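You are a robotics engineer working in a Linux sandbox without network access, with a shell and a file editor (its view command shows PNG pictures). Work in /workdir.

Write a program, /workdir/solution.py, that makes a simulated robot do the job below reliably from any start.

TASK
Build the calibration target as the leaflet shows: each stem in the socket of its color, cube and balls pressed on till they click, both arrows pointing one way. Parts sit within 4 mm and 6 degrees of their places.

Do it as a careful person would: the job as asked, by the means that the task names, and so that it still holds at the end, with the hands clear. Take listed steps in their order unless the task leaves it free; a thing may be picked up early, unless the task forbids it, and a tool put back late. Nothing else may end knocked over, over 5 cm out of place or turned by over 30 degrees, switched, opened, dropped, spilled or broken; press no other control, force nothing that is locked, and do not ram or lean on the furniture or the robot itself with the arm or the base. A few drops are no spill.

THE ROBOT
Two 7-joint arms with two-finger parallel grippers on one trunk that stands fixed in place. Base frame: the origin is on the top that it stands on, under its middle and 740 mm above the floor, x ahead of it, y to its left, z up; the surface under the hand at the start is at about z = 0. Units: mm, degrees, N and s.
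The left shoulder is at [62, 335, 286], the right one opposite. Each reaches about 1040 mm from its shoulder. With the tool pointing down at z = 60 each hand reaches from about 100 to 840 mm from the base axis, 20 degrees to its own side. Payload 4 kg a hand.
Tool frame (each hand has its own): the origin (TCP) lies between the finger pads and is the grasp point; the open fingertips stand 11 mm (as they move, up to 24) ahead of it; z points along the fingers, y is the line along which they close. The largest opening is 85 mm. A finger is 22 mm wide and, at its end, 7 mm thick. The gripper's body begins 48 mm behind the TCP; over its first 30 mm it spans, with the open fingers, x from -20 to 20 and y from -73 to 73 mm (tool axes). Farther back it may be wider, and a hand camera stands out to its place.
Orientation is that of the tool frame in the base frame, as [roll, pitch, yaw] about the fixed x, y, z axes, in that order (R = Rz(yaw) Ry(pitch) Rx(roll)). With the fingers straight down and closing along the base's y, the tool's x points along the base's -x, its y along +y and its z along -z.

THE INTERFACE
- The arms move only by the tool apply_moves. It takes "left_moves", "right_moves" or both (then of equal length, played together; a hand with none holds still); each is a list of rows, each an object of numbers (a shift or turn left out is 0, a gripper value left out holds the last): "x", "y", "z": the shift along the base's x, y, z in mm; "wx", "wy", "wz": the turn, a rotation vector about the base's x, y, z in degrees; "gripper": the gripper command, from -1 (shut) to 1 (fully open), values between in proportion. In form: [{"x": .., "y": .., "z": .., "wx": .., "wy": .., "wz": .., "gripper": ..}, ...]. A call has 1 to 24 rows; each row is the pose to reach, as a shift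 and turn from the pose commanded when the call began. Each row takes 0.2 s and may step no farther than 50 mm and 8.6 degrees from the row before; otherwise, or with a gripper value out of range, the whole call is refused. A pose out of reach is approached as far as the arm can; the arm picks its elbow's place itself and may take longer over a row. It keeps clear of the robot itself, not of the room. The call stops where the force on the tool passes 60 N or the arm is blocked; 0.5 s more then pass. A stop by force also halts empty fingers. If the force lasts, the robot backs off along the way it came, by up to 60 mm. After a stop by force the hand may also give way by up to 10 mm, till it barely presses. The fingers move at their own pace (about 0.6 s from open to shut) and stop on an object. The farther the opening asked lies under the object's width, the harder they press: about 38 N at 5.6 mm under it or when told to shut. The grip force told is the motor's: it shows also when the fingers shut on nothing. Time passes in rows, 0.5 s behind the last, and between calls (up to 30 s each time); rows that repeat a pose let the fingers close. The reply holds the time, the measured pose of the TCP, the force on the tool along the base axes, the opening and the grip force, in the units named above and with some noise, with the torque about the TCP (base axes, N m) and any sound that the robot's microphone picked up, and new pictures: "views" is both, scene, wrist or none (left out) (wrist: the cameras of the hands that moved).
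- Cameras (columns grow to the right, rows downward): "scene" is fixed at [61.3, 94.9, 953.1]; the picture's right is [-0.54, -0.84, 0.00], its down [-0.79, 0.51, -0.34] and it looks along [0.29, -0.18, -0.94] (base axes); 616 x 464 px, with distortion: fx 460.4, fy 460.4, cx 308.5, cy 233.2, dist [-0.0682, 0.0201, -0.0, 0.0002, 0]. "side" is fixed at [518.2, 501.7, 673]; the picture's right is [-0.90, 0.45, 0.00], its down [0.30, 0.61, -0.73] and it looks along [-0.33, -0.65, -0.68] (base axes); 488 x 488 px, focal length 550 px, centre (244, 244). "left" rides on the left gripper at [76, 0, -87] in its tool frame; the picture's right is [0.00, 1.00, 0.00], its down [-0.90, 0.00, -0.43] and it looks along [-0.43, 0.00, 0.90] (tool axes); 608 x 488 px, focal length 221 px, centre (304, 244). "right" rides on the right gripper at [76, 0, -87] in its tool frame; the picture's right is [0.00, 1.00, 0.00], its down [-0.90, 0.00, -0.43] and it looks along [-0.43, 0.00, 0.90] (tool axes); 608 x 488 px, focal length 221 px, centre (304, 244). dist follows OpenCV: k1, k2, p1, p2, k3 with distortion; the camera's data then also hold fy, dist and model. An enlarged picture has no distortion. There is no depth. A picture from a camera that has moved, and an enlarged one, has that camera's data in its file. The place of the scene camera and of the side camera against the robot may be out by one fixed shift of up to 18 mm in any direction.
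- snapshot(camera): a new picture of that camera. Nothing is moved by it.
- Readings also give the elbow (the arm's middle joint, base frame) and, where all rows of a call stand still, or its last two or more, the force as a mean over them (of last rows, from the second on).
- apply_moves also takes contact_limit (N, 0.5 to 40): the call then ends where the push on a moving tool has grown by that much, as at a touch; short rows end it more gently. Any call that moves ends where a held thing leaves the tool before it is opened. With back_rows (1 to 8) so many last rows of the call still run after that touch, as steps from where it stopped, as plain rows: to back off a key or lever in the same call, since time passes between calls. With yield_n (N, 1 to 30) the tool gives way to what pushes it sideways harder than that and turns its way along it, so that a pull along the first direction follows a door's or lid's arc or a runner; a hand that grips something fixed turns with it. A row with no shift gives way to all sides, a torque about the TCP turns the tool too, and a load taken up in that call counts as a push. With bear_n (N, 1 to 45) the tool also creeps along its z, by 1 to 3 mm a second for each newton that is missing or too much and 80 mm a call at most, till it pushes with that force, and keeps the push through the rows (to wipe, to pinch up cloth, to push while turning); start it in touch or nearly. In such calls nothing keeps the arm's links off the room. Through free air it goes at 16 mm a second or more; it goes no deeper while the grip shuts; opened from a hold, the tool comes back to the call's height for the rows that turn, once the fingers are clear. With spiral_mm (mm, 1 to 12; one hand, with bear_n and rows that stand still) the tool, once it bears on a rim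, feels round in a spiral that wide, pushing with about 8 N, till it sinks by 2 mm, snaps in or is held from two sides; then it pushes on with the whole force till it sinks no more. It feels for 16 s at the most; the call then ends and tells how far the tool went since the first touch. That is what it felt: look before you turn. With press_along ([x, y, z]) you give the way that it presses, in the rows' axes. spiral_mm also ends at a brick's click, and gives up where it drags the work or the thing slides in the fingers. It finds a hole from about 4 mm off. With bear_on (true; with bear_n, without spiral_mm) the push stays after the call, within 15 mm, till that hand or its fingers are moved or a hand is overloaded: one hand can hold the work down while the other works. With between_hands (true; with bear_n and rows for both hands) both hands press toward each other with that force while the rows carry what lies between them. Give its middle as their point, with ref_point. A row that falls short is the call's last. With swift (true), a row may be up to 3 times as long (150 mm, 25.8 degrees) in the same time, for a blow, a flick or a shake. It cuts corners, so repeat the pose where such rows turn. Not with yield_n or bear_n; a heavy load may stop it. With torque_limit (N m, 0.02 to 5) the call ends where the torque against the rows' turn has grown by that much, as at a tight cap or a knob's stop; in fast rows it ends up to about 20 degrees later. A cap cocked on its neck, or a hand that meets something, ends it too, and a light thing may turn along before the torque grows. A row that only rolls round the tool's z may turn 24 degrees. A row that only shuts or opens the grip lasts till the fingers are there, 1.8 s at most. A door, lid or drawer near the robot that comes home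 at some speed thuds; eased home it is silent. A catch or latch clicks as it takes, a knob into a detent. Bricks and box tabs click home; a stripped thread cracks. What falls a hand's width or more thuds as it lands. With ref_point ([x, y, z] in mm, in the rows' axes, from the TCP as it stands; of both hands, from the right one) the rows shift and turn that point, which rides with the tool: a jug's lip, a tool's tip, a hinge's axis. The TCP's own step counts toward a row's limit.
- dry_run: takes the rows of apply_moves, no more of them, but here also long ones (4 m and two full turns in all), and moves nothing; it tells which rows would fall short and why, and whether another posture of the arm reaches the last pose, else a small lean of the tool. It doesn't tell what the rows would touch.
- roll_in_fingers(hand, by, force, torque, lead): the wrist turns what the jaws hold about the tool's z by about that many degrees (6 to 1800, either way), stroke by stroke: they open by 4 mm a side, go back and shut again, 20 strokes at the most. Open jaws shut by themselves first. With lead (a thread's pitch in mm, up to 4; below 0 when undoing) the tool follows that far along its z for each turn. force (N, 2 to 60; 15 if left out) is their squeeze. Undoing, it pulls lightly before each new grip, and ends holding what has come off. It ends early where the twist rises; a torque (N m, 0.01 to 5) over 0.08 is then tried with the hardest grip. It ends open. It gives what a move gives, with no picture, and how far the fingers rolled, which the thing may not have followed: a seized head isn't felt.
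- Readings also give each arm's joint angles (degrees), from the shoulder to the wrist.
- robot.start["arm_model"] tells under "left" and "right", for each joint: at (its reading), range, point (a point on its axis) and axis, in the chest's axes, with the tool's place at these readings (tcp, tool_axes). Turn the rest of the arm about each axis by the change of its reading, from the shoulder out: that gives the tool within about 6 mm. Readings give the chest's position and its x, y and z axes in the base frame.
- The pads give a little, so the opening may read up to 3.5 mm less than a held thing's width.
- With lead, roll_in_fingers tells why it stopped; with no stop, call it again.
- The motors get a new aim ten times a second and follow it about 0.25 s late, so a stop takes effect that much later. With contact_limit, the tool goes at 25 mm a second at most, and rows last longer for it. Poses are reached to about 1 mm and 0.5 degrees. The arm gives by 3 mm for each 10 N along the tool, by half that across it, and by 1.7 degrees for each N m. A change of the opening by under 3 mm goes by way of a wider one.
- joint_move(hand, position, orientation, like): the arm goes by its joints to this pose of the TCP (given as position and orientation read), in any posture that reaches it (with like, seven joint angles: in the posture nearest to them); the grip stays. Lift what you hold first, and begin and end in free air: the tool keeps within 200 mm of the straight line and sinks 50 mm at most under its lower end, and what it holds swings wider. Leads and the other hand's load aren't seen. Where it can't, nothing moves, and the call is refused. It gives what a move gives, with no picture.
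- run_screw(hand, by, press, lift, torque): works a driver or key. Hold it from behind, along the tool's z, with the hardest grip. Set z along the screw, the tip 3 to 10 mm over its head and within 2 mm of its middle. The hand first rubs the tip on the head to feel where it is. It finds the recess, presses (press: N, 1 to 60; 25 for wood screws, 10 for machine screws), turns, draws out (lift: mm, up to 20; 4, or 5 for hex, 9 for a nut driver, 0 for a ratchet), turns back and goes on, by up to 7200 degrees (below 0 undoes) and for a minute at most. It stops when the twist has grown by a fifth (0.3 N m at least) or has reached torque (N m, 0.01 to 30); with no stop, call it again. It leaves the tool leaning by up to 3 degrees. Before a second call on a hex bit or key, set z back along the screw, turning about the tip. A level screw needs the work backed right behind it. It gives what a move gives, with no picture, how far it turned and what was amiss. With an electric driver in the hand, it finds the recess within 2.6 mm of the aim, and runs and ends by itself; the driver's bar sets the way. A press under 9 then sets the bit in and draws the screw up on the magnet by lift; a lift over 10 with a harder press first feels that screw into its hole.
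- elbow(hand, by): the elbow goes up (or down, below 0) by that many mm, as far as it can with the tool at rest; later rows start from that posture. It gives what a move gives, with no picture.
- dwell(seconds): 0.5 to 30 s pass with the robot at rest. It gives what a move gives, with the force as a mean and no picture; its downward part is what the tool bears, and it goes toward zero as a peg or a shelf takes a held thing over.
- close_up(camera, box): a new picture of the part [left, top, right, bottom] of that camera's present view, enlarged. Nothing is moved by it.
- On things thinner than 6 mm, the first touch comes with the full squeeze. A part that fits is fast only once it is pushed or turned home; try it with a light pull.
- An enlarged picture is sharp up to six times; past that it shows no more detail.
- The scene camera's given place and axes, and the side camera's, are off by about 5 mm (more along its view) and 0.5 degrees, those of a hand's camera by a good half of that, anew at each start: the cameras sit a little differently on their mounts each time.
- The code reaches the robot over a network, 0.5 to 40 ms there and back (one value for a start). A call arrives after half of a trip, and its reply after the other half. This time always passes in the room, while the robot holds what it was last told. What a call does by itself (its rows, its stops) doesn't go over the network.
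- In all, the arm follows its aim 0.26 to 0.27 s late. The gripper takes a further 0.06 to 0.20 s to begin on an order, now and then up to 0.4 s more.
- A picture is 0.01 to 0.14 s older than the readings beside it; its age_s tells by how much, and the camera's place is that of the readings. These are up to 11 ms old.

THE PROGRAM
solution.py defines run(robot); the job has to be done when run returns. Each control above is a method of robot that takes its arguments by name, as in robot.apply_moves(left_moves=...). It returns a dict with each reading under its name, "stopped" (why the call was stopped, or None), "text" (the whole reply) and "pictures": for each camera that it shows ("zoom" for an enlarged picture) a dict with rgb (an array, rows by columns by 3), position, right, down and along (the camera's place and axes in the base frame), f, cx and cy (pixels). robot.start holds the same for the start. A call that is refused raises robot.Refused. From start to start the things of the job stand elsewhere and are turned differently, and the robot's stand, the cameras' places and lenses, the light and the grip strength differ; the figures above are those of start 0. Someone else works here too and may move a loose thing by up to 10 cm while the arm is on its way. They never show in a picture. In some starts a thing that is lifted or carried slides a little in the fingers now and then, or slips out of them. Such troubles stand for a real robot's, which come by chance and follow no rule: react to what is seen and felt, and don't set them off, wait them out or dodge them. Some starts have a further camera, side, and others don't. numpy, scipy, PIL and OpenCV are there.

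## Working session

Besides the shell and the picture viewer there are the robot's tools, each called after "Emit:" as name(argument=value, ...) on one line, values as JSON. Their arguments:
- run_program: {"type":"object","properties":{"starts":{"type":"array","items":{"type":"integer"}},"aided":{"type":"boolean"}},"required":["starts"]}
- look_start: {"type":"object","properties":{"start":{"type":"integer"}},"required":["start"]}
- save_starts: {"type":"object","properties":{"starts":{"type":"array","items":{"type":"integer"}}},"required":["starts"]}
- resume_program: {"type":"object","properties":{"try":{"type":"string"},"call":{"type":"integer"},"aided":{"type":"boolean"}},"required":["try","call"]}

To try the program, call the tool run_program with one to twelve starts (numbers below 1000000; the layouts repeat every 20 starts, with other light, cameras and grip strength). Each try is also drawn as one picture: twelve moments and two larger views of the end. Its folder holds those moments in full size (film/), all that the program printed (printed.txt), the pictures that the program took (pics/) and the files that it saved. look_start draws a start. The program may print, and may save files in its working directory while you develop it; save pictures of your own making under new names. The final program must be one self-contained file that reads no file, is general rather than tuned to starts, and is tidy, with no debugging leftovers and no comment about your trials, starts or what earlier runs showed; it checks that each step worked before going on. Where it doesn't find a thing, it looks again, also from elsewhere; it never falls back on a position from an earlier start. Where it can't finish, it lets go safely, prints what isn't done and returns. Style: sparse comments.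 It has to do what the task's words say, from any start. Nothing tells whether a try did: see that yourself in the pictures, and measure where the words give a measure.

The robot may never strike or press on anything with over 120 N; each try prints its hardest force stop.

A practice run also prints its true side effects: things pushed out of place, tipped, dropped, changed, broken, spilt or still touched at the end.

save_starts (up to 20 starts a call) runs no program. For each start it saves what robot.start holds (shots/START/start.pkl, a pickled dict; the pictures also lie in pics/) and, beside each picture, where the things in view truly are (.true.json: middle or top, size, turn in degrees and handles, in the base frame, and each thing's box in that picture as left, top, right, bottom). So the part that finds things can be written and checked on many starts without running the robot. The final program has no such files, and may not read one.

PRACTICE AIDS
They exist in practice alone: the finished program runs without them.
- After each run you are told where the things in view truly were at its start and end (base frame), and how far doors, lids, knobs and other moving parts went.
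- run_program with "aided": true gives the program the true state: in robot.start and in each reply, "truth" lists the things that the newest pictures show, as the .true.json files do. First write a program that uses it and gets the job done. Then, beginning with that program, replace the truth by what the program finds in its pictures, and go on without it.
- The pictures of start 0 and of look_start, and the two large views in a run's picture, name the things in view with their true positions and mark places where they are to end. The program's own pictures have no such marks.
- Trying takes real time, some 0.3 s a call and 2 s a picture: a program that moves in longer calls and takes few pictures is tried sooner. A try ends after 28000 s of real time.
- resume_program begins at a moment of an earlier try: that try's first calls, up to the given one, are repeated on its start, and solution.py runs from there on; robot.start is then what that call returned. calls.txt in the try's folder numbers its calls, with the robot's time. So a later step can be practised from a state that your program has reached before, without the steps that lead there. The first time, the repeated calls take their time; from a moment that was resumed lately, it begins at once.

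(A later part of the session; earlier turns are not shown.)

```bash
cd /workdir/dev; cat src/30_parts.py; cat src/80_debug.py src/85_drop.py.txt src/90_record.py build.sh dl.sh sumry.sh
```

```text
# ---------------------------------------------------------------- the parts

PITCHES = (0, 12, -12, 22, -22, 33, -33, 45, -45)


class Part:
    """A part is gripped at the height hold, which then lies depth ahead of the TCP; it sinks in by stroke."""

    spins = range(0, 360, 15)
    clicks = stands = True
    lying_slant, least_support = 90.0, 0.5

    def __init__(self, name, seat):
        self.name, self.seat = name, seat
        self.pose = self.home = self.arm = self.held = self.gripped = None
        self.failed_grasps, self.surroundings = [], np.zeros((0, 4))
        self.doubtful = self.done = False

    @property
    def opening(self):
        return self.span + 12 if self.doubtful else self.width + 23

    @property
    def give(self):
        """How far closing fingers may shift and turn it."""
        return np.minimum(self.slack, 0.6) if lean(self.pose) < UPRIGHT else (0.6, 0.6, 0.2, 0.3, 0.3, 1.0)

    def take(self, arm, frame, home):
        self.arm, self.held, self.gripped, self.home = arm, inverse(arm.pose) @ frame, arm.width, home
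        self.surroundings = self.surroundings[:0]

    def middle(self, frame):
        return apply(frame, self.height / 2 * Z)

    def spine(self):
        return np.linspace(0, self.height, int(self.height / 14) + 2)[:, None] * Z

    def columns(self):
        points = apply(self.pose, self.spine())
        tops = points[:, 2] + self.radius * (lean(self.pose) > 30)
        return np.c_[points[:, :2], np.full(len(points), self.radius), tops]

    def hull(self):
        """Points on the part's outside."""
        return np.vstack([self.spine() + self.radius * side for side in (X, Y, -X, -Y)])

    def headings(self, frame, _loosely):
        return range(0, 360, 15) if lean(frame) < UPRIGHT else heading(frame[:3, 2]) + np.array([0, 180])

    def holds(self, _loosely):
        """Pairs of a height on the part and a sidestep of the pads."""
        return [(self.hold, 0)]

    def grasps(self, frame, loosely=False):
        """Hand poses round the part in that pose; a loose grasp need only serve to move it."""
        tips = hand_points(self.width)[:TIPS]
        for (hold, sidestep), yaw, pitch in product(self.holds(loosely), self.headings(frame, loosely), PITCHES):
            point = apply(frame, hold * Z)
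            floor = frame[2, 3] + 2.5 if lean(frame) < UPRIGHT else max(point[2] - self.width / 2, 0) + 1.5
            tool = hand_pose(point, yaw, pitch) @ shift(x=sidestep, z=-self.depth)
            yield shift(z=max(0, floor - apply(tool, tips)[:, 2].min())) @ tool

    def lying(self, point, yaw):
        return slanted((*point, self.width / 2), yaw, self.lying_slant) @ shift(z=-self.hold)

    def attitudes(self, place):
        return [place]

    def resting(self, view, guess):
        """The upright pose near the guess that fits the picture best, and its support."""
        return search([view], self.shown, self.attitudes(guess), self.slack, 6, 2, self.hold * Z)

    def shown(self, eye):
        return self.outline(eye)

    def recognise(self, views, spot, seat):
        """The pose near the spot, in any attitude, that fits the pictures best, and its support."""
        guesses, fits = self.guesses(views, spot, seat), []
        for guess in (likeliest(views, self.outline, guesses, 0.6, 12) if guesses else []) + [seat]:
            outline = self.shown if lean(guess) < UPRIGHT else self.outline
            frame, support = locate(views, outline, guess, (2, 2, 2, 4, 4, 4), 2.0, pose(apply(guess, self.hold * Z)))
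            fits.append((support, frame, outline))
        _, frame, outline = max(fits, key=lambda found: found[0])
        return frame, np.median([locate([view], outline, frame, (0.4, 0.4, 0.4, 1, 1, 1), 1.0)[1] for view in views])

    def close_up(self, arm, frame):
        return arm.look(apply(frame, 0.6 * self.height * Z), max(self.view_radius, 0.45 * self.height))


class Cube(Part):
    width = span = height = CUBE_SIDE
    radius, hold, depth, stroke = 26.0, 20.0, 12.0, PEG_TOP - POST_TOP
    spins, seat_view = (0,), 95
    slack, play, view_radius = (3, 3, 0, 0, 0, 5), (0.5, 0.5, 3, 1, 1, 2), 40
    outline = staticmethod(cube_outline)
    find = find_fallen = staticmethod(find_cubes)

    def __init__(self):
        super().__init__("cube", shift(z=POST_TOP))

    def headings(self, frame, _loosely):
        axis = min(frame[:3, :3].T, key=lambda direction: abs(direction[2]))
        return heading(axis) + np.arange(0, 360, 90)

    def attitudes(self, place):
        return [place @ turn(z=yaw) for yaw in range(0, 360, 90)]

    def resting(self, view, guess):
        frame, support = super().resting(view, guess)
        return frame, min(support, share_on_edges(view, lambda eye: CUBE_ARROW, frame @ shift(z=CUBE_SIDE + 0.3)))

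    def guesses(self, views, spot, _seat):
        """Poses it may have near the spot: first its upper face is found."""
        heights = [spot[2] + self.hold] + [floor + CUBE_SIDE for floor in FLOORS[:2]]
        faces = [flat(spot, yaw, z) for z in heights for yaw in range(0, 90, 10)]
        face, _ = search(views, lambda eye: CODE_SQUARE, faces, (3, 3, 5, 10, 10, 5), 16, 4)
        return [face @ shift(z=-self.hold) @ pose(axes=axes) @ shift(z=-self.hold)
                for axes in Rotation.create_group("O").as_matrix()]


class Stem(Part):
    width = span = 2 * STEM_RADIUS
    radius, depth, stroke = STEM_RADIUS, 4.5, FOOT_LENGTH
    clicks, stands, seat_view = False, False, 50
    slack, play, view_radius = (3, 3, 0, 0.5, 0.5, 0), (0.5, 0.5, 2, 0.4, 0.4, 0), 35

    def __init__(self, colour):
        super().__init__(f"{colour} stem", shift(*SOCKETS[colour], SOCKET_TOP - FOOT_LENGTH))
        self.colour, self.height = colour, STEM_LENGTH[colour]
        self.hold = self.height - 22.5

    def outline(self, eye):
        return stem_outline(self.height, eye)

    def shown(self, eye):
        return stem_outline(self.height, eye, FOOT_LENGTH + 1)

    def find(self, overviews):
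        return find_stems(overviews, self.colour)

    def find_fallen(self, overviews):
        return find_fallen_stems(overviews, self.colour)

    def holds(self, loosely):
        return [(hold, 0) for hold in np.arange(self.hold, FOOT_LENGTH + 4, -10)[:None if loosely else 1]]

    def guesses(self, views, spot, seat):
        """Poses it may have near the spot, along the line of points that all views show in its colour."""
        steps = np.arange(-100, 100, 2.0)
        points = np.stack(np.meshgrid(spot[0] + steps, spot[1] + steps, np.arange(-8, 140, 2.0)), -1)
        points = points.reshape(len(steps) ** 2, -1, 3)
        votes = np.min([view.sample(view.project(points), coloured(view, self.colour)) for view in views], 0)
        in_socket = (np.linalg.norm(points[..., :2] - seat[:2, 3], axis=-1) < 18) & (points[..., 2] < SOCKET_TOP + 12)
        points = points[(votes > 0.5) & ~in_socket]
        if len(points) < 20:
            return []
        pairs = np.random.default_rng(0).choice(points, (200, 2))
        lines = [np.linalg.norm(np.cross(points - a, unit(b - a + 1e-6)), axis=1) for a, b in pairs]
        body = points[max(lines, key=lambda off: (off < 4).sum()) < 13]
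        middle = body.mean(0)
        axis = np.linalg.svd(body - middle, full_matrices=False)[2][0]
        rough = [slanted(middle, heading(axis) + yaw, slant_of(axis) + slant)
                 for yaw, slant in product((0, -6, 6), (0, -8, 8, -16, 16))]
        rough += [slanted((*middle[:2], floor + STEM_RADIUS), heading(axis), 90) for floor in FLOORS]
        half = (self.height - FOOT_LENGTH - PIN_LENGTH) / 2 - 3
        frame, _ = search(views, lambda eye: flanks(eye, STEM_RADIUS, -half, half, 24), rough, (3, 3, 5, 5, 5, 5), 2, 2)
        middle, axis = frame[:3, 3], frame[:3, 2]
        return [slanted(middle, heading(way), slant_of(way)) @ shift(z=along - self.height / 2)
                for way in (axis, -axis) for along in np.arange(-45, 45.1, 1.5)]


class Ball(Part):
    width = 2 * BALL_RADIUS
    span = height = BALL_MIDDLE + BALL_RADIUS
    radius, hold, depth, stroke = BALL_RADIUS, BALL_MIDDLE, 9.0, PIN_LENGTH
    slack, play, view_radius = (3, 3, 0, 0, 0, 0), (0.7, 0.7, 3, 1, 1, 0), 28
    seat_view, lying_slant, least_support = 32, 78.5, 0.55
    outline = staticmethod(ball_outline)
    find = staticmethod(find_balls)
    find_fallen = staticmethod(find_fallen_balls)

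    def __init__(self, stem):
        super().__init__(f"ball on the {stem.name}", stem.seat @ shift(z=stem.height - PIN_LENGTH))
        self.stem = stem

    def holds(self, loosely):
        return [(self.height / 2, sidestep) for sidestep in (0, 4, -4)] if loosely else [(self.hold, 0)]

    def headings(self, frame, loosely):
        return range(0, 360, 15) if loosely else super().headings(frame, loosely)

    def guesses(self, views, spot, _seat):
        """Poses it may have near the spot: first its sphere is found."""
        heights = [spot[2] + 3] + [floor + rise for floor in FLOORS for rise in (BALL_RADIUS, BALL_MIDDLE)]
        steps = np.arange(-30, 30.1, 1.5)
        middle = find_sphere(views, np.array(list(product(spot[0] + steps, spot[1] + steps, heights))))
        middle, _ = locate(views, partial(sphere_outline, middle=0 * Z), pose(middle), (1, 1, 3, 0, 0, 0), 1.5)
        standing = min(abs(middle[2, 3] - BALL_MIDDLE - floor) for floor in FLOORS) < 2
        attitudes = [(0, 0)] * int(standing) + list(product(range(0, 360, 10), (45, self.lying_slant, 110)))
        return [slanted(middle[:3, 3], yaw, slant) @ shift(z=-BALL_MIDDLE) for yaw, slant in attitudes]


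def overlaps(points, columns):
    """For each point and column: how far the point lies inside the column's side and under its top."""
    low, high = points[:, :2].min(0) - 50, points[:, :2].max(0) + 50
    reach = np.linalg.norm(np.clip(columns[:, :2], low, high) - columns[:, :2], axis=1)
    near = columns[reach < columns[:, 2]]
    side = near[:, 2] - np.hypot(points[:, :1] - near[:, 0], points[:, 1:2] - near[:, 1])
    return side, near[:, 3] - points[:, 2:]


def intrusion(points, columns):
    """How deep each of a hand's points lies in the columns; all but the fingertips keep off the table too."""
    depth = np.minimum(*overlaps(points, columns)).max(1, initial=-99)
    depth[TIPS:] = np.maximum(depth[TIPS:], 5 - points[TIPS:, 2])
    return depth


def crowding(depth):
    return (np.clip(np.sort(depth)[-8:] + 12, 0, 40) ** 2).sum() / 4


def headroom(points, columns, margin=18.0):
    """How far the points have to rise to clear the columns."""
    side, under = overlaps(points, columns)
    return max(under[side > -margin].max(initial=-99), -points[:, 2].min())




# ---- dev only
import builtins as _bi
np.set_printoptions(precision=1, suppress=True, linewidth=200)
_NOW = [0.0]
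_LOG = open('log.txt', 'w')
def _log(*a): _bi.print('  [%.0f]' % _NOW[0], *a, file=_LOG, flush=True)
def print(*a):
    _bi.print('[%.0f]' % _NOW[0], *a, file=_LOG, flush=True)
    if not str(a[0]).endswith('in place'): _bi.print(*a)
def _p(T): return 'None' if T is None else '(%.1f %.1f %.1f y%.1f l%.1f)' % (*T[:3, 3], heading(T[:3, 0]), lean(T) if lean(T) < 112 else 180 - lean(T))
def _wrap(cls, name, after):
    f = getattr(cls, name)
    def g(*a, **k):
        r = f(*a, **k); after(r, *a, **k); return r
    setattr(cls, name, g)
def _take(r, arm, reply):
    _NOW[0] = reply['time']
    extra = [l for l in reply['text'].split('\n') if l and not l.startswith(('time', 'left_', 'right_', 'chest', 'left joints', 'right joints', 'stops so far'))]
    extra = [e[:110] if 'changed by as much' not in e else 'TOUCH' for e in extra]
    if extra or reply['stopped']: _log(arm.name, _p(arm.pose), 'F', np.array(reply[arm.name + '_wrist_force']), 'w', arm.width, reply['stopped'] if not extra else extra)
_wrap(Arm, 'take', _take)
_wrap(Arm, 'swing_to_park', lambda r, a: _log('swing', a.name, _p(a.pose), np.round(a.readings[a.name + '_joint angles'])))
_wrap(Job, 'survey', lambda r, j, *a: _log('survey base', _p(j.base), *[p.name[:3] + '?' * p.doubtful + _p(p.pose).replace('.0', '') for p in j.parts if not p.done]))
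_sv = Job.survey
def _survey(j, *a):
    _ALL.clear(); return _sv(j, *a)
Job.survey = _survey
_wrap(Job, 'assign', lambda r, j, o, p: p and _log('assign', p.name, p.pose is not None and p.middle(p.pose)[:2], '?' * p.doubtful, 'TRUE', *[(t['centre'], t['tilt']) for t in _ALL.values() if t['name'] == ('marker ball' if isinstance(p, Ball) else 'code cube' if isinstance(p, Cube) else p.name) and (t['centre'][2] < 80 or not isinstance(p, Ball))]))
_ALL = {}
_wrap(Job, 'calibrate', lambda r, j, a: _log('calib', a.name, difference(CAMERA_MOUNT, a.mount), _p(j.base), _SUP[-1]))
_wrap(Job, 'plan', lambda r, j, p: _log('plan', p.name, r[0].name, _p(r[1]), 'height %.0f' % r[2][-1][2, 3], len(r[2]), 'goal', _p(r[3])))
_wrap(Job, 'inspect', lambda r, j, a, p: _log('inspect', _p(p.pose), 'sup', _SUP[-6:], 'TRUE', _true(p, p.pose)))
_wrap(Job, 'fetch', lambda r, j, p: p.arm and _log('fetched', difference(p.pose, p.home), 'sup', _SUP[-3:], 'w', p.arm.width, 'TRUE', _true(p, p.home)))
_wrap(Job, 'examine', lambda r, j, p: _log('examine', _p(p.pose), 'axis %.0f' % heading(p.pose[:3, 2]), 'sup', _SUP[-3:], 'TRUE', _true(p, p.pose)))
_wrap(Job, 'check_base', lambda r, j, *a: _log('base', _p(j.base), r, 'sup', _SUP[-1:]))
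_wrap(Job, 'align', lambda r, j, p, t, *a: _log('align', _p(r), 'change', difference(t, r), 'sup', _SUP[-1:]))
_wrap(Job, 'press', lambda r, j, p, t: _log('press', r, difference(t, p.arm.pose)))
_wrap(Job, 'seated', lambda r, j, a, p: _log('seated', r, _SUP[-1], difference(j.base @ p.seat, _LAST[0])))
_SUP = []
_LAST = [None]
_fit = fit
def fit(*a, **k):
    r = _fit(*a, **k); _SUP.append(round(float(r[1]), 2)); return r
_locate = locate
def locate(*a, **k):
    r = _locate(*a, **k); _LAST[0] = r[0]; return r
_TRUTH = []
def _true(part, T):
    c = apply(T, part.height / 2 * Z)
    name = 'marker ball' if isinstance(part, Ball) else 'code cube' if isinstance(part, Cube) else part.name
    t = min((t for t in _TRUTH if t['name'] == name), key=lambda t: np.linalg.norm(c - t['centre']), default=None)
    return None if t is None else (np.array(t['centre']) - c, t['tilt'])
_mh = Job.measure_held
def _measure(j, part, view, *a):
    old = part.held.copy(); n = len(_SUP); r = _mh(j, part, view, *a); tool = part.arm.pose
    t = _true(part, tool @ old); c = part.height / 2 * Z
    _log('held moved', apply(part.held, c) - apply(old, c), difference(old, part.held)[3:], 'sup', _SUP[n:], 'TRUE', t and (t[0] @ tool[:3, :3], t[1]))
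    return r
Job.measure_held = _measure

# ---- dev only: drop parts on purpose
_DROP = {'rng': None, 'count': None, 'done': set(), 'job': None}
_take_part = Part.take
def _take2(part, arm, frame, home):
    _take_part(part, arm, frame, home)
    if _DROP['rng'] is None: _DROP['rng'] = np.random.default_rng(int(abs(arm.pose[0, 3]) * 10 + abs(arm.pose[1, 3]) * 1000))
    rng = _DROP['rng']
    if part.name not in _DROP['done'] and rng.random() < 0.5:
        _DROP['count'] = int(rng.choice([0, 0, 1, 2, 2, 2, 3, 4])); _DROP['part'] = part
    _DROP['done'].add(part.name)
Part.take = _take2
_rows = Arm.rows
_play = Arm.play
def _play2(arm, poses, width=None, **options):
    if _DROP['count'] is not None and _DROP['part'].arm is arm and width is None:
        if _DROP['count'] == 0:
            _DROP['count'] = None
            poses = poses[:int(_DROP['rng'].integers(len(poses))) + 1]
            poses = (poses + poses[-1:] * 3)[-24:]
            rows = arm.rows(poses); key = arm.name + '_moves'
            for r in rows[key][-4:-2]: r['gripper'] = 2 * (arm.width + 8) / 85 - 1
            for r in rows[key][-2:]: r['gripper'] = -1
            arm.take(arm.robot.apply_moves(**rows)); arm.aim = arm.pose
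            _log('DROP', _DROP['part'].name, _p(arm.pose), arm.width)
            raise Trouble('(dropped on purpose)')
        _DROP['count'] -= 1
    return _play(arm, poses, width, **options)
Arm.play = _play2
def _run_all(self):
    if self.prepare():
        for part in self.parts:
            if not isinstance(part, Ball) or part.stem.done: self.fit_part(part)
    self.make_room()
    missing = [part.name for part in self.parts if not part.done]
    _bi.print("Not done: " + ", ".join(missing) if missing else "The target is built.")
Job.run = _run_all
def print(*a): _bi.print('[%.0f]' % _NOW[0], *a, file=_LOG, flush=True)


import pickle as _pk, time as _tm, traceback as _tb
np.set_printoptions(precision=1, suppress=True, linewidth=200)
class _Rec:
    def __init__(s, robot):
        s._r = robot; s.Refused = robot.Refused; s.start = robot.start; s._f = open('rec.pkl', 'wb'); s._put('start', {}, robot.start)
    def _put(s, name, kw, r):
        if isinstance(r, dict):
            r = dict(r); r['pictures'] = {c: {k: v for k, v in p.items() if k != 'rgb'} for c, p in r.get('pictures', {}).items()}
        _pk.dump((name, kw, r), s._f); s._f.flush()
    def __getattr__(s, name):
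        def f(**kw):
            try: r = getattr(s._r, name)(**kw)
            except s.Refused as e:
                s._put(name, kw, str(e)); raise
            if 'truth' in r: globals()['_TRUTH'] = r['truth']; globals().get('_ALL', {}).update({(t['name'], tuple(np.round(np.array(t['centre']) / 8))): t for t in r['truth']})
            s._put(name, kw, r); return r
        return f
_run = run
def run(robot):
    t = _tm.time()
    try: _run(_Rec(robot))
    finally: print('real seconds %.0f' % (_tm.time() - t))
#!/bin/bash
# build.sh [files...]  -> solution.py ; no args = program + debug + recorder ; "drop" = also drops parts ; "final" = program alone
cd /workdir
if [ "$1" = final ]; then cat dev/src/[0-5]*.py > solution.py
elif [ "$1" = drop ]; then cat dev/src/[0-5]*.py dev/src/80_debug.py dev/src/85_drop.py.txt dev/src/90_record.py > solution.py
elif [ $# = 0 ]; then cat dev/src/[0-5]*.py dev/src/80_debug.py dev/src/90_record.py > solution.py
else cat dev/src/[0-5]*.py "$@" dev/src/90_record.py > solution.py; fi
cat dev/src/[0-5]*.py > dev/sol.py
python3 -m py_compile solution.py
#!/bin/bash
# dl.sh DIR [t0 t1] : short drop log
awk -F'[][]' -v a=${2:-0} -v b=${3:-99999} '$2>=a && $2<=b' /workdir/runs/$1/log.txt | grep -vE '\] (swing|survey|base|calib|inspect|fetched|held|align|seated True|press True)|(snap., |\[).TOUCH.\]$|on purpose|slipped out|heard: thud|ball on the (.*): in place' | sed -E 's/ball on the (\w+) stem/ball-\1/; s/\.[0-9]([] ,)])/\1/g; s/array//g; s/  +/ /g; s/ height [0-9]+ [0-9]//' | cut -c1-${W:-170}
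#!/bin/bash
# sumry.sh RUN : the unusual lines of each log
for d in /workdir/runs/$1*; do echo "== $d"; grep -vE '^  \[[0-9]+\] (swing|survey|base|calib|plan|inspect|fetched|held|align|seated True|press True)|in place$|(snap., |\[).TOUCH.\]$' $d/log.txt | cut -c1-190; grep -E 'held moved' $d/log.txt | python3 -c "
import sys,re
for l in sys.stdin:
    v=[abs(float(x)) for x in re.findall(r'-?\d+\.\d*',l.split('sup')[0])]
    t=[abs(float(x)) for x in re.findall(r'-?\d+\.\d*',l.split('TRUE')[1])]
    if max(v)>0.9 or max(t+[0])>1.4: print(l.strip()[:170])"; done
```

```bash
cd /workdir/dev; sed -n 1,345p src/40_job.py
```

```text
# ---------------------------------------------------------------- the job

VANTAGES = [(390, 170, 0), (300, 70, -20), (420, 330, 50), (350, 20, -70), (260, 60, 50), (480, 170, 0)]
FEELERS = [(0, 0), (0, 0), (1.2, 0), (-1.2, 0), (0, 1.2), (0, -1.2)]
SPARE_PLACES = list(product(range(170, 520, 60), range(-360, 361, 60)))
ATTEMPTS = 30


def spun(frame, spins):
    return [frame @ turn(z=spin) for spin in spins]


def alike(arm, grasp, others):
    """Whether any of the other pairs of arm and grasp is about the same."""
    return any(arm is other and gap(grasp, frame)[0] < 25 and gap(grasp, frame)[1] < 20 for other, frame in others)


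def same_spot(grasp, other):
    """Whether the fingertips come down on about the same places."""
    return abs(grasp[:3, 1] @ other[:3, 1]) > 0.98 and np.linalg.norm(apply(grasp, 15 * Z) - apply(other, 15 * Z)) < 7


class Job:
    def __init__(self, robot):
        self.robot = robot
        readings = dict(robot.start)
        self.table = table_depth([Overview(View(readings["pictures"][name])) for name in ("scene", "left", "right")])
        self.arms = [Arm(robot, name, readings, self.over_table) for name in ("left", "right")]
        self.stems = [Stem(colour) for colour in STEM_LENGTH]
        self.parts = [Cube(), *self.stems, *map(Ball, reversed(self.stems))]
        self.base = self.scene_frame = None
        self.clutter = self.body = np.zeros((0, 4))
        self.vantages = cycle(VANTAGES)
        self.mistaken = []
        self.once_bare = None
        self.survey_due, self.fallen = True, False

    # Getting about

    def other(self, arm):
        return self.arms[arm is self.arms[0]]

    def over_table(self, tool):
        """Draws a pose toward the trunk until the hand is clear of any wall at the table's edge."""
        for share in np.arange(1, 0.7, -0.02):
            point = share * tool[:2, 3]
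            if look_up(self.table, point) > 105:
                break
        return pose((*point, tool[2, 3]), tool[:3, :3])

    def clear_of_walls(self, points):
        return (look_up(self.table, points[points[:, 0] > 150]) > 0).all()

    def base_columns(self):
        """The disc, the peg and the sockets."""
        x, y = self.base[:2, 3]
        sockets = [(*apply(self.base, (*at, 0))[:2], SOCKET_RADIUS, SOCKET_TOP) for at in SOCKETS.values()]
        return np.array([(x, y, DISC_RADIUS, DISC_TOP), (x, y, 10, PEG_TOP), *sockets])

    def things(self, but=None):
        columns = [part.columns() for part in self.parts if part is not but and part.pose is not None and not part.arm]
        return np.vstack([np.zeros((0, 4)) if self.base is None else self.base_columns(), *columns])

    def obstacles(self):
        return np.vstack([self.clutter, self.things()])

    def extent(self, arm):
        """Points on the hand and on what it holds, in the tool frame."""
        loads = [apply(part.held, part.hull()) for part in self.parts if part.arm is arm]
        return np.vstack([hand_points(min(arm.width, FULL_WIDTH)), *loads])

    def safe_height(self, arm, points, start, end):
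        columns = self.obstacles()
        return max(tool[2, 3] + headroom(apply(tool, points), columns, 25.0) + 22 for tool in arm.sweep(start, end))

    def detours(self, arm, start, end):
        """Places to go by, for turning the hand away from the robot's body."""
        leave, enter = ([shift(x=250 - frame[0, 3]) @ frame] * int(frame[0, 3] < 230) for frame in (start, end))
        hub = [self.over_table(hand_pose((400, 120 * arm.side, 0), -30 * arm.side))]
        yield []
        yield from filter(None, (enter, leave, leave and enter and leave + enter, hub, leave + hub + enter))

    def route(self, arm, target, above=0.0, before=(), points=None):
        """Waypoints over everything to above the target, from where the arm can go down to it."""
        start = before[-1] if before else arm.aim
        points = self.extent(arm) if points is None else points
        for detour in self.detours(arm, start, target):
            way = [start]
            for stop in detour + [shift(z=above) @ target]:
                height = self.safe_height(arm, points, way[-1], stop)
                way += [raised(way[-1], height)] * int(height > way[-1][2, 3] + 1) + [raised(stop, height)]
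            indoors = all(self.clear_of_walls(apply(stop, points)) for stop in detour + [target])
            apart = not any(self.other(arm).near_park(apply(tool, points))
                            for leg in zip(way[1:], way[2:] or way[1:]) for tool in arm.sweep(*leg))
            if indoors and apart and arm.can_follow([*before, *way[1:], target]):
                return way[1:]
        return None

    def follow(self, arm, way, width=None):
        for frame in way:
            if max(gap(arm.aim, frame)) > 1.5:
                arm.move(frame, width=width)

    def travel(self, arm, target):
        self.make_room(arm)
        way = self.route(arm, target)
        if way is None:
            raise Trouble(f"the {arm.name} arm finds no way")
        self.follow(arm, way + [target])

    def park(self, arm):
        if not arm.parked:
            with suppress(Trouble):
                self.follow(arm, self.route(arm, arm.park) or [])
        if not arm.parked or arm.wound_up:
            arm.swing_to_park()

    def make_room(self, arm=None):
        """Parks every arm but that one."""
        for other in self.arms * 2:
            if other is not arm and not other.parked:
                self.park(other)

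    def lower(self, arm, target):
        """Straight down; near anything the arm goes slowly and stops at a touch."""
        room = headroom(apply(target, self.extent(arm)), self.obstacles()) + 6
        if arm.aim[2, 3] > target[2, 3] + room + 10:
            arm.move(shift(z=max(room, 0)) @ target, 30.0)
        else:
            self.follow(arm, [raised(target, arm.aim[2, 3])])
        if room > 0:
            arm.move(target, 5.0, contact_limit=7)

    # Finding things

    def survey(self, wanted=None):
        """Looks over the table, from other places each time."""
        self.make_room()
        overviews = [Overview(View(self.robot.snapshot(camera="scene")["pictures"]["scene"], self.scene_frame))]
        x, y, yaw = next(self.vantages)
        for arm in self.arms:
            with suppress(Trouble):
                self.travel(arm, self.over_table(hand_pose((x, y * arm.side, 370), yaw * arm.side)))
                overviews.append(Overview(arm.look()))
                arm.balance = overviews[-1].view.balance
        if self.scene_frame is None:
            self.scene_frame = line_up(*overviews)
        self.place_base(overviews)
        built = np.vstack([self.base_columns()[1:]] + [part.columns() for part in self.parts if part.done])
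        for overview in overviews:
            overview.discount(self.base, built)
        self.assign(overviews, wanted)
        self.map_clutter(overviews)
        self.survey_due = False

    def place_base(self, overviews):
        """Keeps the base's place unless another fits the pictures better."""
        def support(frame):
            return sum(locate([overview.view], self.base_outline, frame, (5, 5, 5, 0, 0, 3), 4.0)[1]
                       for overview in overviews)

        base = find_base(overviews)
        if base is not None and (self.base is None or support(base) > support(self.base) + 0.2):
            self.set_base(base)
        if self.base is None:
            raise Trouble("the base is not seen")

    def assign(self, overviews, wanted):
        """Gives each loose part a place; the wanted one is also sought as if it had fallen."""
        loose = [part for part in self.parts if not part.done and not part.arm]
        former, taken = [part.pose for part in loose], []
        for part, place in zip(loose, former):
            found = [(frame, False) for frame in part.find(overviews)]
            found += [(frame, True) for frame in part.find_fallen(overviews)] if part is wanted else []
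            found = [(frame, doubtful) for frame, doubtful in found if look_up(self.table, part.middle(frame)) > 60
                     and all(gap(frame, other)[0] > 20 for other in taken)]
            part.pose, part.doubtful = min(found, default=(None, False), key=lambda entry: (
                self.unlikeliness(part.middle(entry[0])), place is not None and gap(entry[0], place)[0] > 25))
            taken += [part.pose] if part.pose is not None else []
        if not self.fallen:
            self.once_bare = np.maximum(bare_table(overviews), overviews[0].ground)
            for frame in taken:
                self.once_bare[np.linalg.norm(GRID - frame[:2, 3], axis=-1) < 22] = 1
            self.once_bare = round_mean(self.once_bare, 0, 10)

    def unlikeliness(self, spot):
        """What was there before anything fell is hardly a fallen part."""
        misses = sum(np.hypot(*(spot - other)[:2]) < 25 for other in self.mistaken)
        return misses + 1.5 * (self.fallen and look_up(self.once_bare, spot) < 0.85)

    def map_clutter(self, overviews):
        columns = clutter(overviews, GRID[::6, ::6], 10.0, range(5, TALLEST, 15))
        known = [(part.pose, 42) for part in self.parts if part.pose is not None and not (part.arm or part.doubtful)]
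        for frame, radius in known + [(self.base, DISC_RADIUS + 15)]:
            near = np.linalg.norm(columns[:, :2] - frame[:2, 3], axis=1) < radius
            columns[near, 3] = np.minimum(columns[near, 3], HOLDER_TOP if 3 < frame[2, 3] < 10 else 0)
        # The arms keep clear of the robot's own body by themselves.
        trunk = np.array([(-30, 0)] + [arm.shoulder[:2] for arm in self.arms])
        own = distances(columns, trunk) < 105
        self.body = columns[own & (columns[:, 3] > CUBE_SIDE)] + (0, 0, 8, 0)
        columns[own, 3] = np.minimum(columns[own, 3], CUBE_SIDE)
        self.clutter = columns[columns[:, 3] > 0]

    def give_up_place(self, part, why):
        self.mistaken.append(part.middle(part.pose))
        part.pose = None
        raise Trouble(why)

    def set_base(self, base):
        for part in self.parts:
            if part.done:
                part.pose = base @ inverse(self.base) @ part.pose
        self.base = base

    def base_outline(self, eye):
        return base_outline(eye, [stem.colour for stem in self.stems if not stem.done])

    def calibrate(self, arm):
        """Finds how the hand's camera sits, from three looks at the base."""
        views = []
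        bearing = heading(self.base[:3, 3] - arm.shoulder)
        for wind, back, height in ((85, 60, 190), (0, 0, 135), (-85, 30, 150)):
            self.travel(arm, hand_pose(self.base[:3, 3] + height * Z, bearing + wind * arm.side) @ shift(x=-back))
            if not views:
                self.check_base(arm, 5.0)
            views.append(arm.look(self.base[:3, 3] + 20 * Z, 105))

        def place(values, view):
            return view.frame @ inverse(view.frame @ nudge(values[:6])) @ self.base @ flat(values[6:8], values[8])

        def misses(values):
            return np.ravel([view.project(apply(place(values, view), corners)) - view.project(apply(frame, corners))
                             for view, frame in zip(views, seen)])

        corners = np.c_[list(SOCKETS.values()), [SOCKET_TOP] * 4]
        seen = [search([view], self.base_outline, [self.base], (5, 5, 5, 0, 0, 3), 18, 3)[0] for view in views]
        spread = np.array([5, 5, 5, 0.6, 0.6, 0.6, 10, 10, 5])
        values, support = fit(views, self.base_outline, place, spread, 2.0, solve(misses, 0 * spread, spread, 1e3, 1))
        if support < 0.7:
            raise Trouble("the base is not seen clearly")
        arm.mount = arm.mount @ nudge(values[:6])
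        self.set_base(self.base @ flat(values[6:8], values[8]))

    def check_base(self, arm, reach=3.0):
        """Updates the base from where the hand is; gives whether it has stayed in its place."""
        view, spread = arm.look(), (5, 5, 0, 0, 0, 3)
        base, support = locate([view], self.base_outline, self.base, spread, reach)
        guess = find_base([Overview(view)]) if support < 0.6 else None
        if guess is not None:
            base, support = max((base, support), locate([view], self.base_outline, guess, spread, 5.0),
                                key=lambda found: found[1])
        if support < 0.3:
            self.survey_due = True
            if lean(view.frame) < 130:  # so flat a look shows too little
                return True
            raise Trouble("the base is not where it was")
        stayed = max(gap(base, self.base)) < 5
        self.set_base(base)
        return stayed

    def inspect(self, arm, part):
        """Finds an upright part again from close by."""
        view, expected = arm.look(), part.pose
        overview = Overview(view)
        overview.discount(self.base, self.base_columns()[1:])
        found = sorted(part.find([overview]), key=lambda frame: gap(frame, expected)[0])
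        for guess in sorted(found[:3] + [expected], key=lambda frame: gap(frame, expected)[0] > 25):
            frame, support = part.resting(view, guess)
            if support > 0.45 and gap(frame, expected)[0] < 150:
                frame, support = part.resting(part.close_up(arm, frame), frame)
            if support > 0.72 and gap(frame, expected)[0] < 25:
                part.pose = frame
                return
            if support > 0.72 and gap(frame, expected)[0] < 150:
                self.give_up_place(part, "it is not where it was")
        part.doubtful = True
        raise Trouble("it is not seen standing where it was expected")

    def examine(self, part):
        """Finds how a part lies, from looks all round it."""
        spot, views, overviews = part.middle(part.pose), [], []
        arm = min(self.arms, key=lambda arm: abs(np.linalg.norm(spot[:2] - arm.shoulder[:2]) - 440))
        away = (spot - arm.shoulder) * (1, 1, 0)
        above = spot + unit(away) * max(0, 250 - np.linalg.norm(away)) + 120 * Z
        above[0] = max(above[0], 150)
        for wind in (-115, 0, 115, 60, -60):
            if len(views) < 3:
                with suppress(Trouble):
                    tool = self.over_table(hand_pose(above, heading(above - arm.shoulder) + wind, 10) @ shift(x=30))
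                    self.travel(arm, raised(tool, self.safe_height(arm, hand_points(FULL_WIDTH), tool, tool)))
                    if arm.width < FULL_WIDTH - 5:
                        arm.grip(FULL_WIDTH)
                    views.append(arm.look(spot, 0.5 * part.height + 35))
                    overviews.append(Overview(arm.look()))
        frame, support = part.recognise(views, spot, self.base @ part.seat) if views else (None, 0)
        if support < part.least_support:
            self.give_up_place(part, "it is not where it was expected")
        part.pose = frame
        self.map_surroundings(part, overviews)

    def map_surroundings(self, part, overviews):
        """Replaces the rough clutter next to a part by a fine map of where the fingers cannot go."""
        own = part.columns()
        rough = distances(self.clutter, own) < part.radius + 16
        self.clutter = self.clutter[~rough | (self.clutter[:, 3] > own[:, 3].max() + 50)]
        steps = np.arange(-100, 100, 3.0)
        grid = np.stack(np.meshgrid(steps, steps), -1) + part.middle(part.pose)[:2]
        columns = clutter(overviews, grid, 3.0, (6, 13, 20))
        away = distances(columns, own) - part.radius
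        on_table = apply(part.pose, part.hull())[:, 2].min() < 8
        outside = distances(columns, self.base[None, :2, 3]) > DISC_RADIUS + 5
        part.surroundings = columns[(away > 4) & (away < 40) & outside & on_table]

    # Choosing how to hold a part

    def cost(self, arm, tool, part, things, strict):
        """With strict, the hand must be well clear of everything."""
        strain = arm.strain(tool)
        if strain == math.inf:
            return strain
        points = apply(tool, hand_points(part.opening))
        if self.other(arm).near_park(points + 100 * Z):
            return math.inf
        known, vague = intrusion(points, things), intrusion(points, self.clutter)
        clash = max(4 * known[:TIPS].max(), known[TIPS:].max() + 6, 0)
        clash += min(np.maximum(intrusion(points[:FINGERS], part.surroundings), 0).sum() / 3, 4)
        if strict and (clash > 0 or vague.max() > 0):
            return math.inf
        return strain + 400 * clash + crowding(np.max([known, vague, intrusion(points, self.body)], 0))

    def placings(self, arm, part, held, goal, strict=False):
        """The hand's poses with the part in any of the goal's poses and their costs, the best first."""
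        things, tips, costs = self.things(part), hand_points(part.width)[:TIPS], []
        for frame in goal:
            tool = frame @ inverse(held)
            camera_low = max(0.0, -tool[2, 0]) * (frame[2, 3] > DISC_TOP)
            if apply(tool, tips)[:, 2].min() > -1.5:
                costs.append((self.cost(arm, tool, part, things, strict) + abs(arm.twist(arm.aim, tool)) / 5
                              + 400 * camera_low ** 2, tool))
        return sorted((entry for entry in costs if entry[0] < math.inf), key=lambda entry: entry[0])

    def options(self, part, frames, goal, strict):
        """Cost, arm, grasp, placings and frame for taking the part from any of the frames to the goal."""
        things, options, loosely = self.things(part), [], lean(goal[0]) > UPRIGHT
        for arm in self.arms:
```

```bash
cd /workdir/dev; sed -n 346,680p src/40_job.py
```

```text
            known = {}
            for frame in frames:
                for grasp in part.grasps(frame, loosely):
                    cost, held = self.cost(arm, grasp, part, things, strict), inverse(grasp) @ frame
                    if cost == math.inf:
                        continue
                    key = tuple(np.round(held[:3, 2] if len(goal) > 4 else held.ravel(), 1))
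                    if key not in known:
                        known[key] = self.placings(arm, part, held, goal, strict)
                    if known[key]:
                        cost += known[key][0][0] + max(abs(arm.twist(arm.aim, grasp)), gap(arm.aim, grasp)[1]) / 3
                        cost += 60 * arm.parked + 2000 * alike(arm, grasp, part.failed_grasps)
                        cost += 500 * sum(same_spot(grasp, other) for _, other in part.failed_grasps)
                        options.append((cost, arm, grasp, known[key], frame))
        return sorted(options, key=lambda option: option[0])

    def free_poses(self, part, frames):
        """Those of the part's poses that are well clear of everything and of where it is, the nearest first."""
        columns = np.vstack([self.clutter, self.things()])
        free = [frame for frame in frames if headroom(apply(shift(z=4) @ frame, part.spine()), columns, 50.0) < 0]
        return sorted(free, key=lambda frame: gap(frame, part.pose)[0])

    def stopovers(self, part, goal):
        """Free places to lay a part, turned so that it can be brought to the goal from there."""
        frames = [part.lying(point, yaw) for point, yaw in product(SPARE_PLACES, range(0, 360, 45))]
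        options = self.options(part, self.free_poses(part, frames), goal, True)
        options.sort(key=lambda option: option[0] + gap(option[4], part.pose)[0])
        return list({round(heading(option[4][:3, 2])): option[4] for option in options[:100][::-1]}.values())[::-1]

    def seats(self, part):
        return spun(self.base @ part.seat, part.spins)

    def goals(self, part):
        """Where a part may go next, and whether the hand must be well clear for that.

        A fallen cube or ball is first stood on the table; if need be, a fallen part is laid elsewhere before that.
        """
        goals = [self.seats(part)]
        if lean(part.pose) > UPRIGHT:
            if part.stands:
                places = self.free_poses(part, [flat(point) for point in SPARE_PLACES])
                goals = [spun(frame, Part.spins) for frame in places[:6:2]] + goals
            yield from product(goals, [True])
            for strict, stopover in product((True, False), self.stopovers(part, goals[0])):
                yield spun(stopover, range(0, 360, 90)), strict
        yield goals[0], False

    def plan(self, part):
        """The arm, the grasp, the way to it and where the part then goes."""
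        for goal, strict in self.goals(part):
            blocked = []
            for _, arm, grasp, placings, _ in self.options(part, [part.pose], goal, strict):
                if not alike(arm, grasp, blocked + part.failed_grasps * strict):
                    self.make_room(arm)
                    way, held = self.route(arm, grasp, 65.0), inverse(grasp) @ part.pose
                    loaded = np.vstack([hand_points(part.width), apply(held, part.hull())])
                    for _, tool in placings[:6:2] if way else []:
                        if self.route(arm, tool, part.stroke + 30, way + [grasp], loaded):
                            return arm, grasp, way, min(goal, key=lambda frame: gap(frame, tool @ held)[1])
                    blocked.append((arm, grasp))
        self.give_up_place(part, "it is out of reach")

    # Taking and fitting a part

    def approach(self, part):
        """Brings an open hand round the part, once a look from above it has confirmed the plan."""
        watched = []
        for _ in range(5):
            arm, grasp, way, goal = self.plan(part)
            confirmed = alike(arm, grasp, watched[-1:])
            try:
                if not confirmed:
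                    self.follow(arm, way, part.opening)
                    if abs(arm.width - part.opening) > 4:
                        arm.grip(part.opening)
                if confirmed or part.doubtful or len(watched) > 2 and arm is watched[-1][0]:
                    self.lower(arm, grasp)
                    arm.settle(grasp)
                    return arm, goal
                room = headroom(apply(grasp, self.extent(arm)), self.obstacles(), 25.0)
                self.follow(arm, [shift(z=max(65.0, room + 22)) @ grasp])
            except Trouble:
                part.failed_grasps.append((arm, grasp))
                raise
            self.inspect(arm, part)
            watched.append((arm, grasp))
        raise Trouble("no grasp suits it")

    def fetch(self, part):
        """Grips the part and lifts it; one that lies awkwardly is only moved to a better place."""
        for arm in self.arms:
            if arm.wound_up:
                self.park(arm)
        arm, goal = self.approach(part)
        aside = gap(goal, self.base @ part.seat)[0] > 5
        arm.grip(0)
        if not -4 < arm.width - part.width < (9 if lean(goal) > UPRIGHT else 2.5):
            part.failed_grasps.append((arm, arm.pose))
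            raise Trouble(f"the fingers closed to {arm.width:.0f} mm")
        if aside:
            part.take(arm, part.pose, goal)
            arm.move(shift(z=25) @ arm.aim, 10.0)
            self.put_down(part)
            part.doubtful = lean(goal) > UPRIGHT
            return
        frame, support = locate([part.close_up(arm, part.pose)], part.shown, part.pose, part.give, 1.5,
                                pose(apply(part.pose, part.hold * Z)))
        if support < 0.3:
            part.failed_grasps.append((arm, arm.pose))
            raise Trouble("it does not lie right between the fingers")
        part.take(arm, frame, frame)
        if self.on_seat(part):
            return
        arm.move(shift(z=25) @ arm.aim, 10.0)
        self.check_hold(part)
        expected = arm.pose @ part.held
        support = self.measure_held(part, part.close_up(arm, shift(z=-8) @ expected))
        if support < 0.3 or gap(expected, arm.pose @ part.held)[0] > 7:
            self.put_down(part)
            raise Trouble("it slid in the fingers")

    def on_seat(self, part):
        frame = part.arm.pose @ part.held
        distance, angle = gap(frame, self.base @ part.seat)
        return distance < 5 and (lean(frame) if len(part.spins) > 1 else angle) < 5

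    def bring(self, part):
        """Carries the part over its seat; gives the hand's pose with the part seated."""
        arm = part.arm
        for _ in range(3):
            placings = self.placings(arm, part, part.held, self.seats(part))
            ways = ((self.route(arm, tool, part.stroke + 30), tool) for _, tool in placings)
            way, tool = next((option for option in ways if option[0]), (None, None))
            if way is None:
                part.failed_grasps.append((arm, part.home @ inverse(part.held)))
                self.put_down(part)
                raise Trouble("its seat is out of reach")
            self.follow(arm, way)
            self.check_hold(part)
            if self.check_base(arm):
                return self.seated_pose(part, self.base @ part.seat, tool)
        raise Trouble("the base does not stay in one place")

    @staticmethod
    def seated_pose(part, seat, near):
        tool = seat @ inverse(part.held)
        spin = twist_between(tool, near) if len(part.spins) > 1 else 0
        return seat @ turn(z=spin) @ inverse(part.held)

    def measure_held(self, part, view, touched=False):
        """A part may have slid down in the fingers; after a touch its height is known instead."""
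        tool = part.arm.pose
        guess = tool @ part.held
        pads = pose(apply(guess, part.hold * Z)) @ turn(z=heading(tool[:3, 1]) - 90)
        spread = (1.0, 0.4, 0.3, 0.3, 0.5, 0.4) if touched else (0.2, 0.4, 0.8, 0.3, 0.5, 0.4)
        slides = np.arange(-6, 6.1, 1.5)[:, None] * X if touched else np.arange(-27, 6.1, 1.5)[:, None] * Z
        guesses = [pads @ pose(slide) @ turn(y=pitch) @ inverse(pads) @ guess
                   for pitch, slide in product(np.arange(-15, 15.1, 1.5), slides)]
        fits = [locate([view], part.outline, frame, spread, 1.5, pads)
                for frame in [guess] + likeliest([view], part.outline, guesses, 0.8, 4)]
        frame, support = max(fits, key=lambda found: found[1] + 0.08 * (found is fits[0]))
        part.held = inverse(tool) @ frame
        return support

    def align(self, part, tool, touched=False):
        """Sees the part and its seat in one picture."""
        arm, seat = part.arm, self.base @ part.seat
        self.lower(arm, shift(z=part.stroke + (10 if touched else 24)) @ tool)
        top = apply(arm.pose @ part.held, part.height * Z)
        view = arm.look((apply(seat, part.stroke * Z) + top) / 2, max(part.seat_view, 0.4 * part.height))
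        self.measure_held(part, view, touched)
        if isinstance(part, Ball):
            stem = part.stem
            frame, support = locate([view], stem.shown, self.base @ stem.seat, (1, 1, 0, 0.6, 0.6, 0), 2.5)
            seat = pose(apply(frame, (stem.height - PIN_LENGTH) * Z))
        else:
            frame, support = locate([view], self.base_outline, self.base, (1, 1, 0, 0, 0, 0.3))
            seat = frame @ part.seat
        return self.seated_pose(part, seat, tool)

    def press(self, part, tool):
        """Gives whether the part went home. It is pushed hard only once it is well inside."""
        arm = part.arm
        arm.sounds.clear()
        for force, depth in ((9, part.stroke + 10), (20, 14), (35, 22)):
            arm.push(depth, force)
            left = arm.pose[2, 3] - tool[2, 3]
            if arm.sounds and not arm.popped or not part.clicks and left < 2.5:
                return True
            if left > part.stroke - 4.5:
                break
        return left < 1.5

    def mount(self, part):
        arm = part.arm
        if self.on_seat(part) and self.press(part, self.seated_pose(part, self.base @ part.seat, arm.pose)):
            return
        tool = self.align(part, self.bring(part))
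        self.check_hold(part)
        for feeler in FEELERS:
            above = pose((*apply(turn(z=heading(tool[:3, 1]) - 90), (*feeler, 0))[:2], part.stroke + 3.5)) @ tool
            arm.move(above, 5.0, contact_limit=7)
            arm.settle(above)
            if self.press(part, tool):
                return
            self.check_hold(part)
            short = arm.pose[2, 3] - tool[2, 3] - part.stroke + 0.5
            if short > -4:
                part.held = inverse(tool) @ shift(z=-short) @ tool @ part.held
            tool = self.align(part, shift(z=max(short, 0)) @ tool, True)
        self.put_down(part)
        raise Trouble("it does not go in")

    def check_hold(self, part):
        arm, seat = part.arm, self.base @ part.seat
        if arm.width < 3:
            part.doubtful = np.hypot(*difference(arm.pose @ part.held, seat)[:2]) < 10
            part.arm, part.pose, self.fallen = None, seat if part.doubtful else None, True
            raise Trouble("it slipped out of the fingers")
        if arm.width < part.gripped - 1.5:
            part.held, part.gripped = inverse(arm.pose) @ shift(z=-22) @ arm.pose @ part.held, 0
            self.put_down(part)
            raise Trouble("it slid to the fingertips")

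    def release(self, part):
        arm = part.arm
        part.pose = arm.pose @ part.held
        arm.grip(part.opening)
        part.arm = None
        arm.move(shift(z=60) @ arm.pose, 20.0)

    def put_down(self, part):
        """Sets a held part down at its home."""
        arm, tool = part.arm, part.home @ inverse(part.held)
        if np.hypot(*difference(arm.pose, tool)[:2]) > 4:
            above = shift(z=part.stroke + 4) @ tool
            self.travel(arm, shift(z=25) @ above)
            self.check_hold(part)
            self.lower(arm, above)
            arm.settle(above)
        arm.push(arm.pose[2, 3] - tool[2, 3] + 25, 5)
        self.release(part)
        part.pose = part.home

    def seated(self, arm, part):
        """Whether the part is seen on its seat; in doubt the hand looks from other sides."""
        bearing = heading(self.base[:3, 3] - arm.shoulder)
        for wind in (None, 0, 80, -80):
            with suppress(Trouble):
                if wind is not None:
                    top = apply(self.base @ part.seat, part.height * Z)
                    self.travel(arm, hand_pose((*top[:2], 215), bearing + wind) @ shift(x=-30))
                    self.check_base(arm)
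                seat = self.base @ part.seat
                frame, support = locate([part.close_up(arm, seat)], part.shown, seat, part.play, 2.5)
                if support > 0.55 and max(gap(seat, frame)) < 3.5:
                    return True
        return False

    def recover(self, part):
        """Frees the hands after a step has failed."""
        for arm in self.arms:
            if not arm.parked:
                arm.grip(0 if arm is part.arm else part.opening)
                with suppress(Trouble):
                    if arm is part.arm:
                        self.check_hold(part)
                with suppress(Trouble):
                    arm.move(raised(arm.aim, self.safe_height(arm, self.extent(arm), arm.aim, arm.aim)), 20.0)

    def let_go(self, part):
        """Frees the hand of a part that cannot be fitted."""
        with suppress(Trouble):
            self.put_down(part)
        if part.arm:
            with suppress(Trouble):
                part.arm.push(part.arm.pose[2, 3], 5)
                self.release(part)

    def fit_part(self, part):
        self.mistaken.clear()
        for _ in range(ATTEMPTS):
            try:
                if part.pose is None or self.survey_due:
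                    self.survey(part)
                if part.pose is None:
                    raise Trouble("it is not seen")
                if not part.arm:
                    if part.doubtful:
                        self.examine(part)
                    self.fetch(part)
                if part.arm:
                    arm = part.arm
                    self.mount(part)
                    self.release(part)
                    part.done = not arm.popped and self.seated(arm, part)
                    part.pose, part.doubtful = self.base @ part.seat, not part.done
                    if not part.done:
                        raise Trouble("it is not seen home on its seat")
                    print(f"{part.name}: in place")
                    return True
            except Trouble as trouble:
                print(f"{part.name}: {trouble}")
                self.recover(part)
        if part.arm:
            self.let_go(part)
        return False

    def prepare(self):
        for arm in self.arms:
            arm.swing_to_park()
        waiting = list(self.arms)
        for _ in range(ATTEMPTS):
            try:
                self.survey()
                while waiting:
                    self.calibrate(waiting[-1])
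                    waiting.pop()
                return True
            except Trouble as trouble:
                print(trouble)
        return False

    def run(self):
        if self.prepare():
            for part in self.parts:
                if not self.fit_part(part):
                    break
        self.make_room()
        missing = [part.name for part in self.parts if not part.done]
        print("Not done: " + ", ".join(missing) if missing else "The target is built.")


def run(robot):
    Job(robot).run()
```

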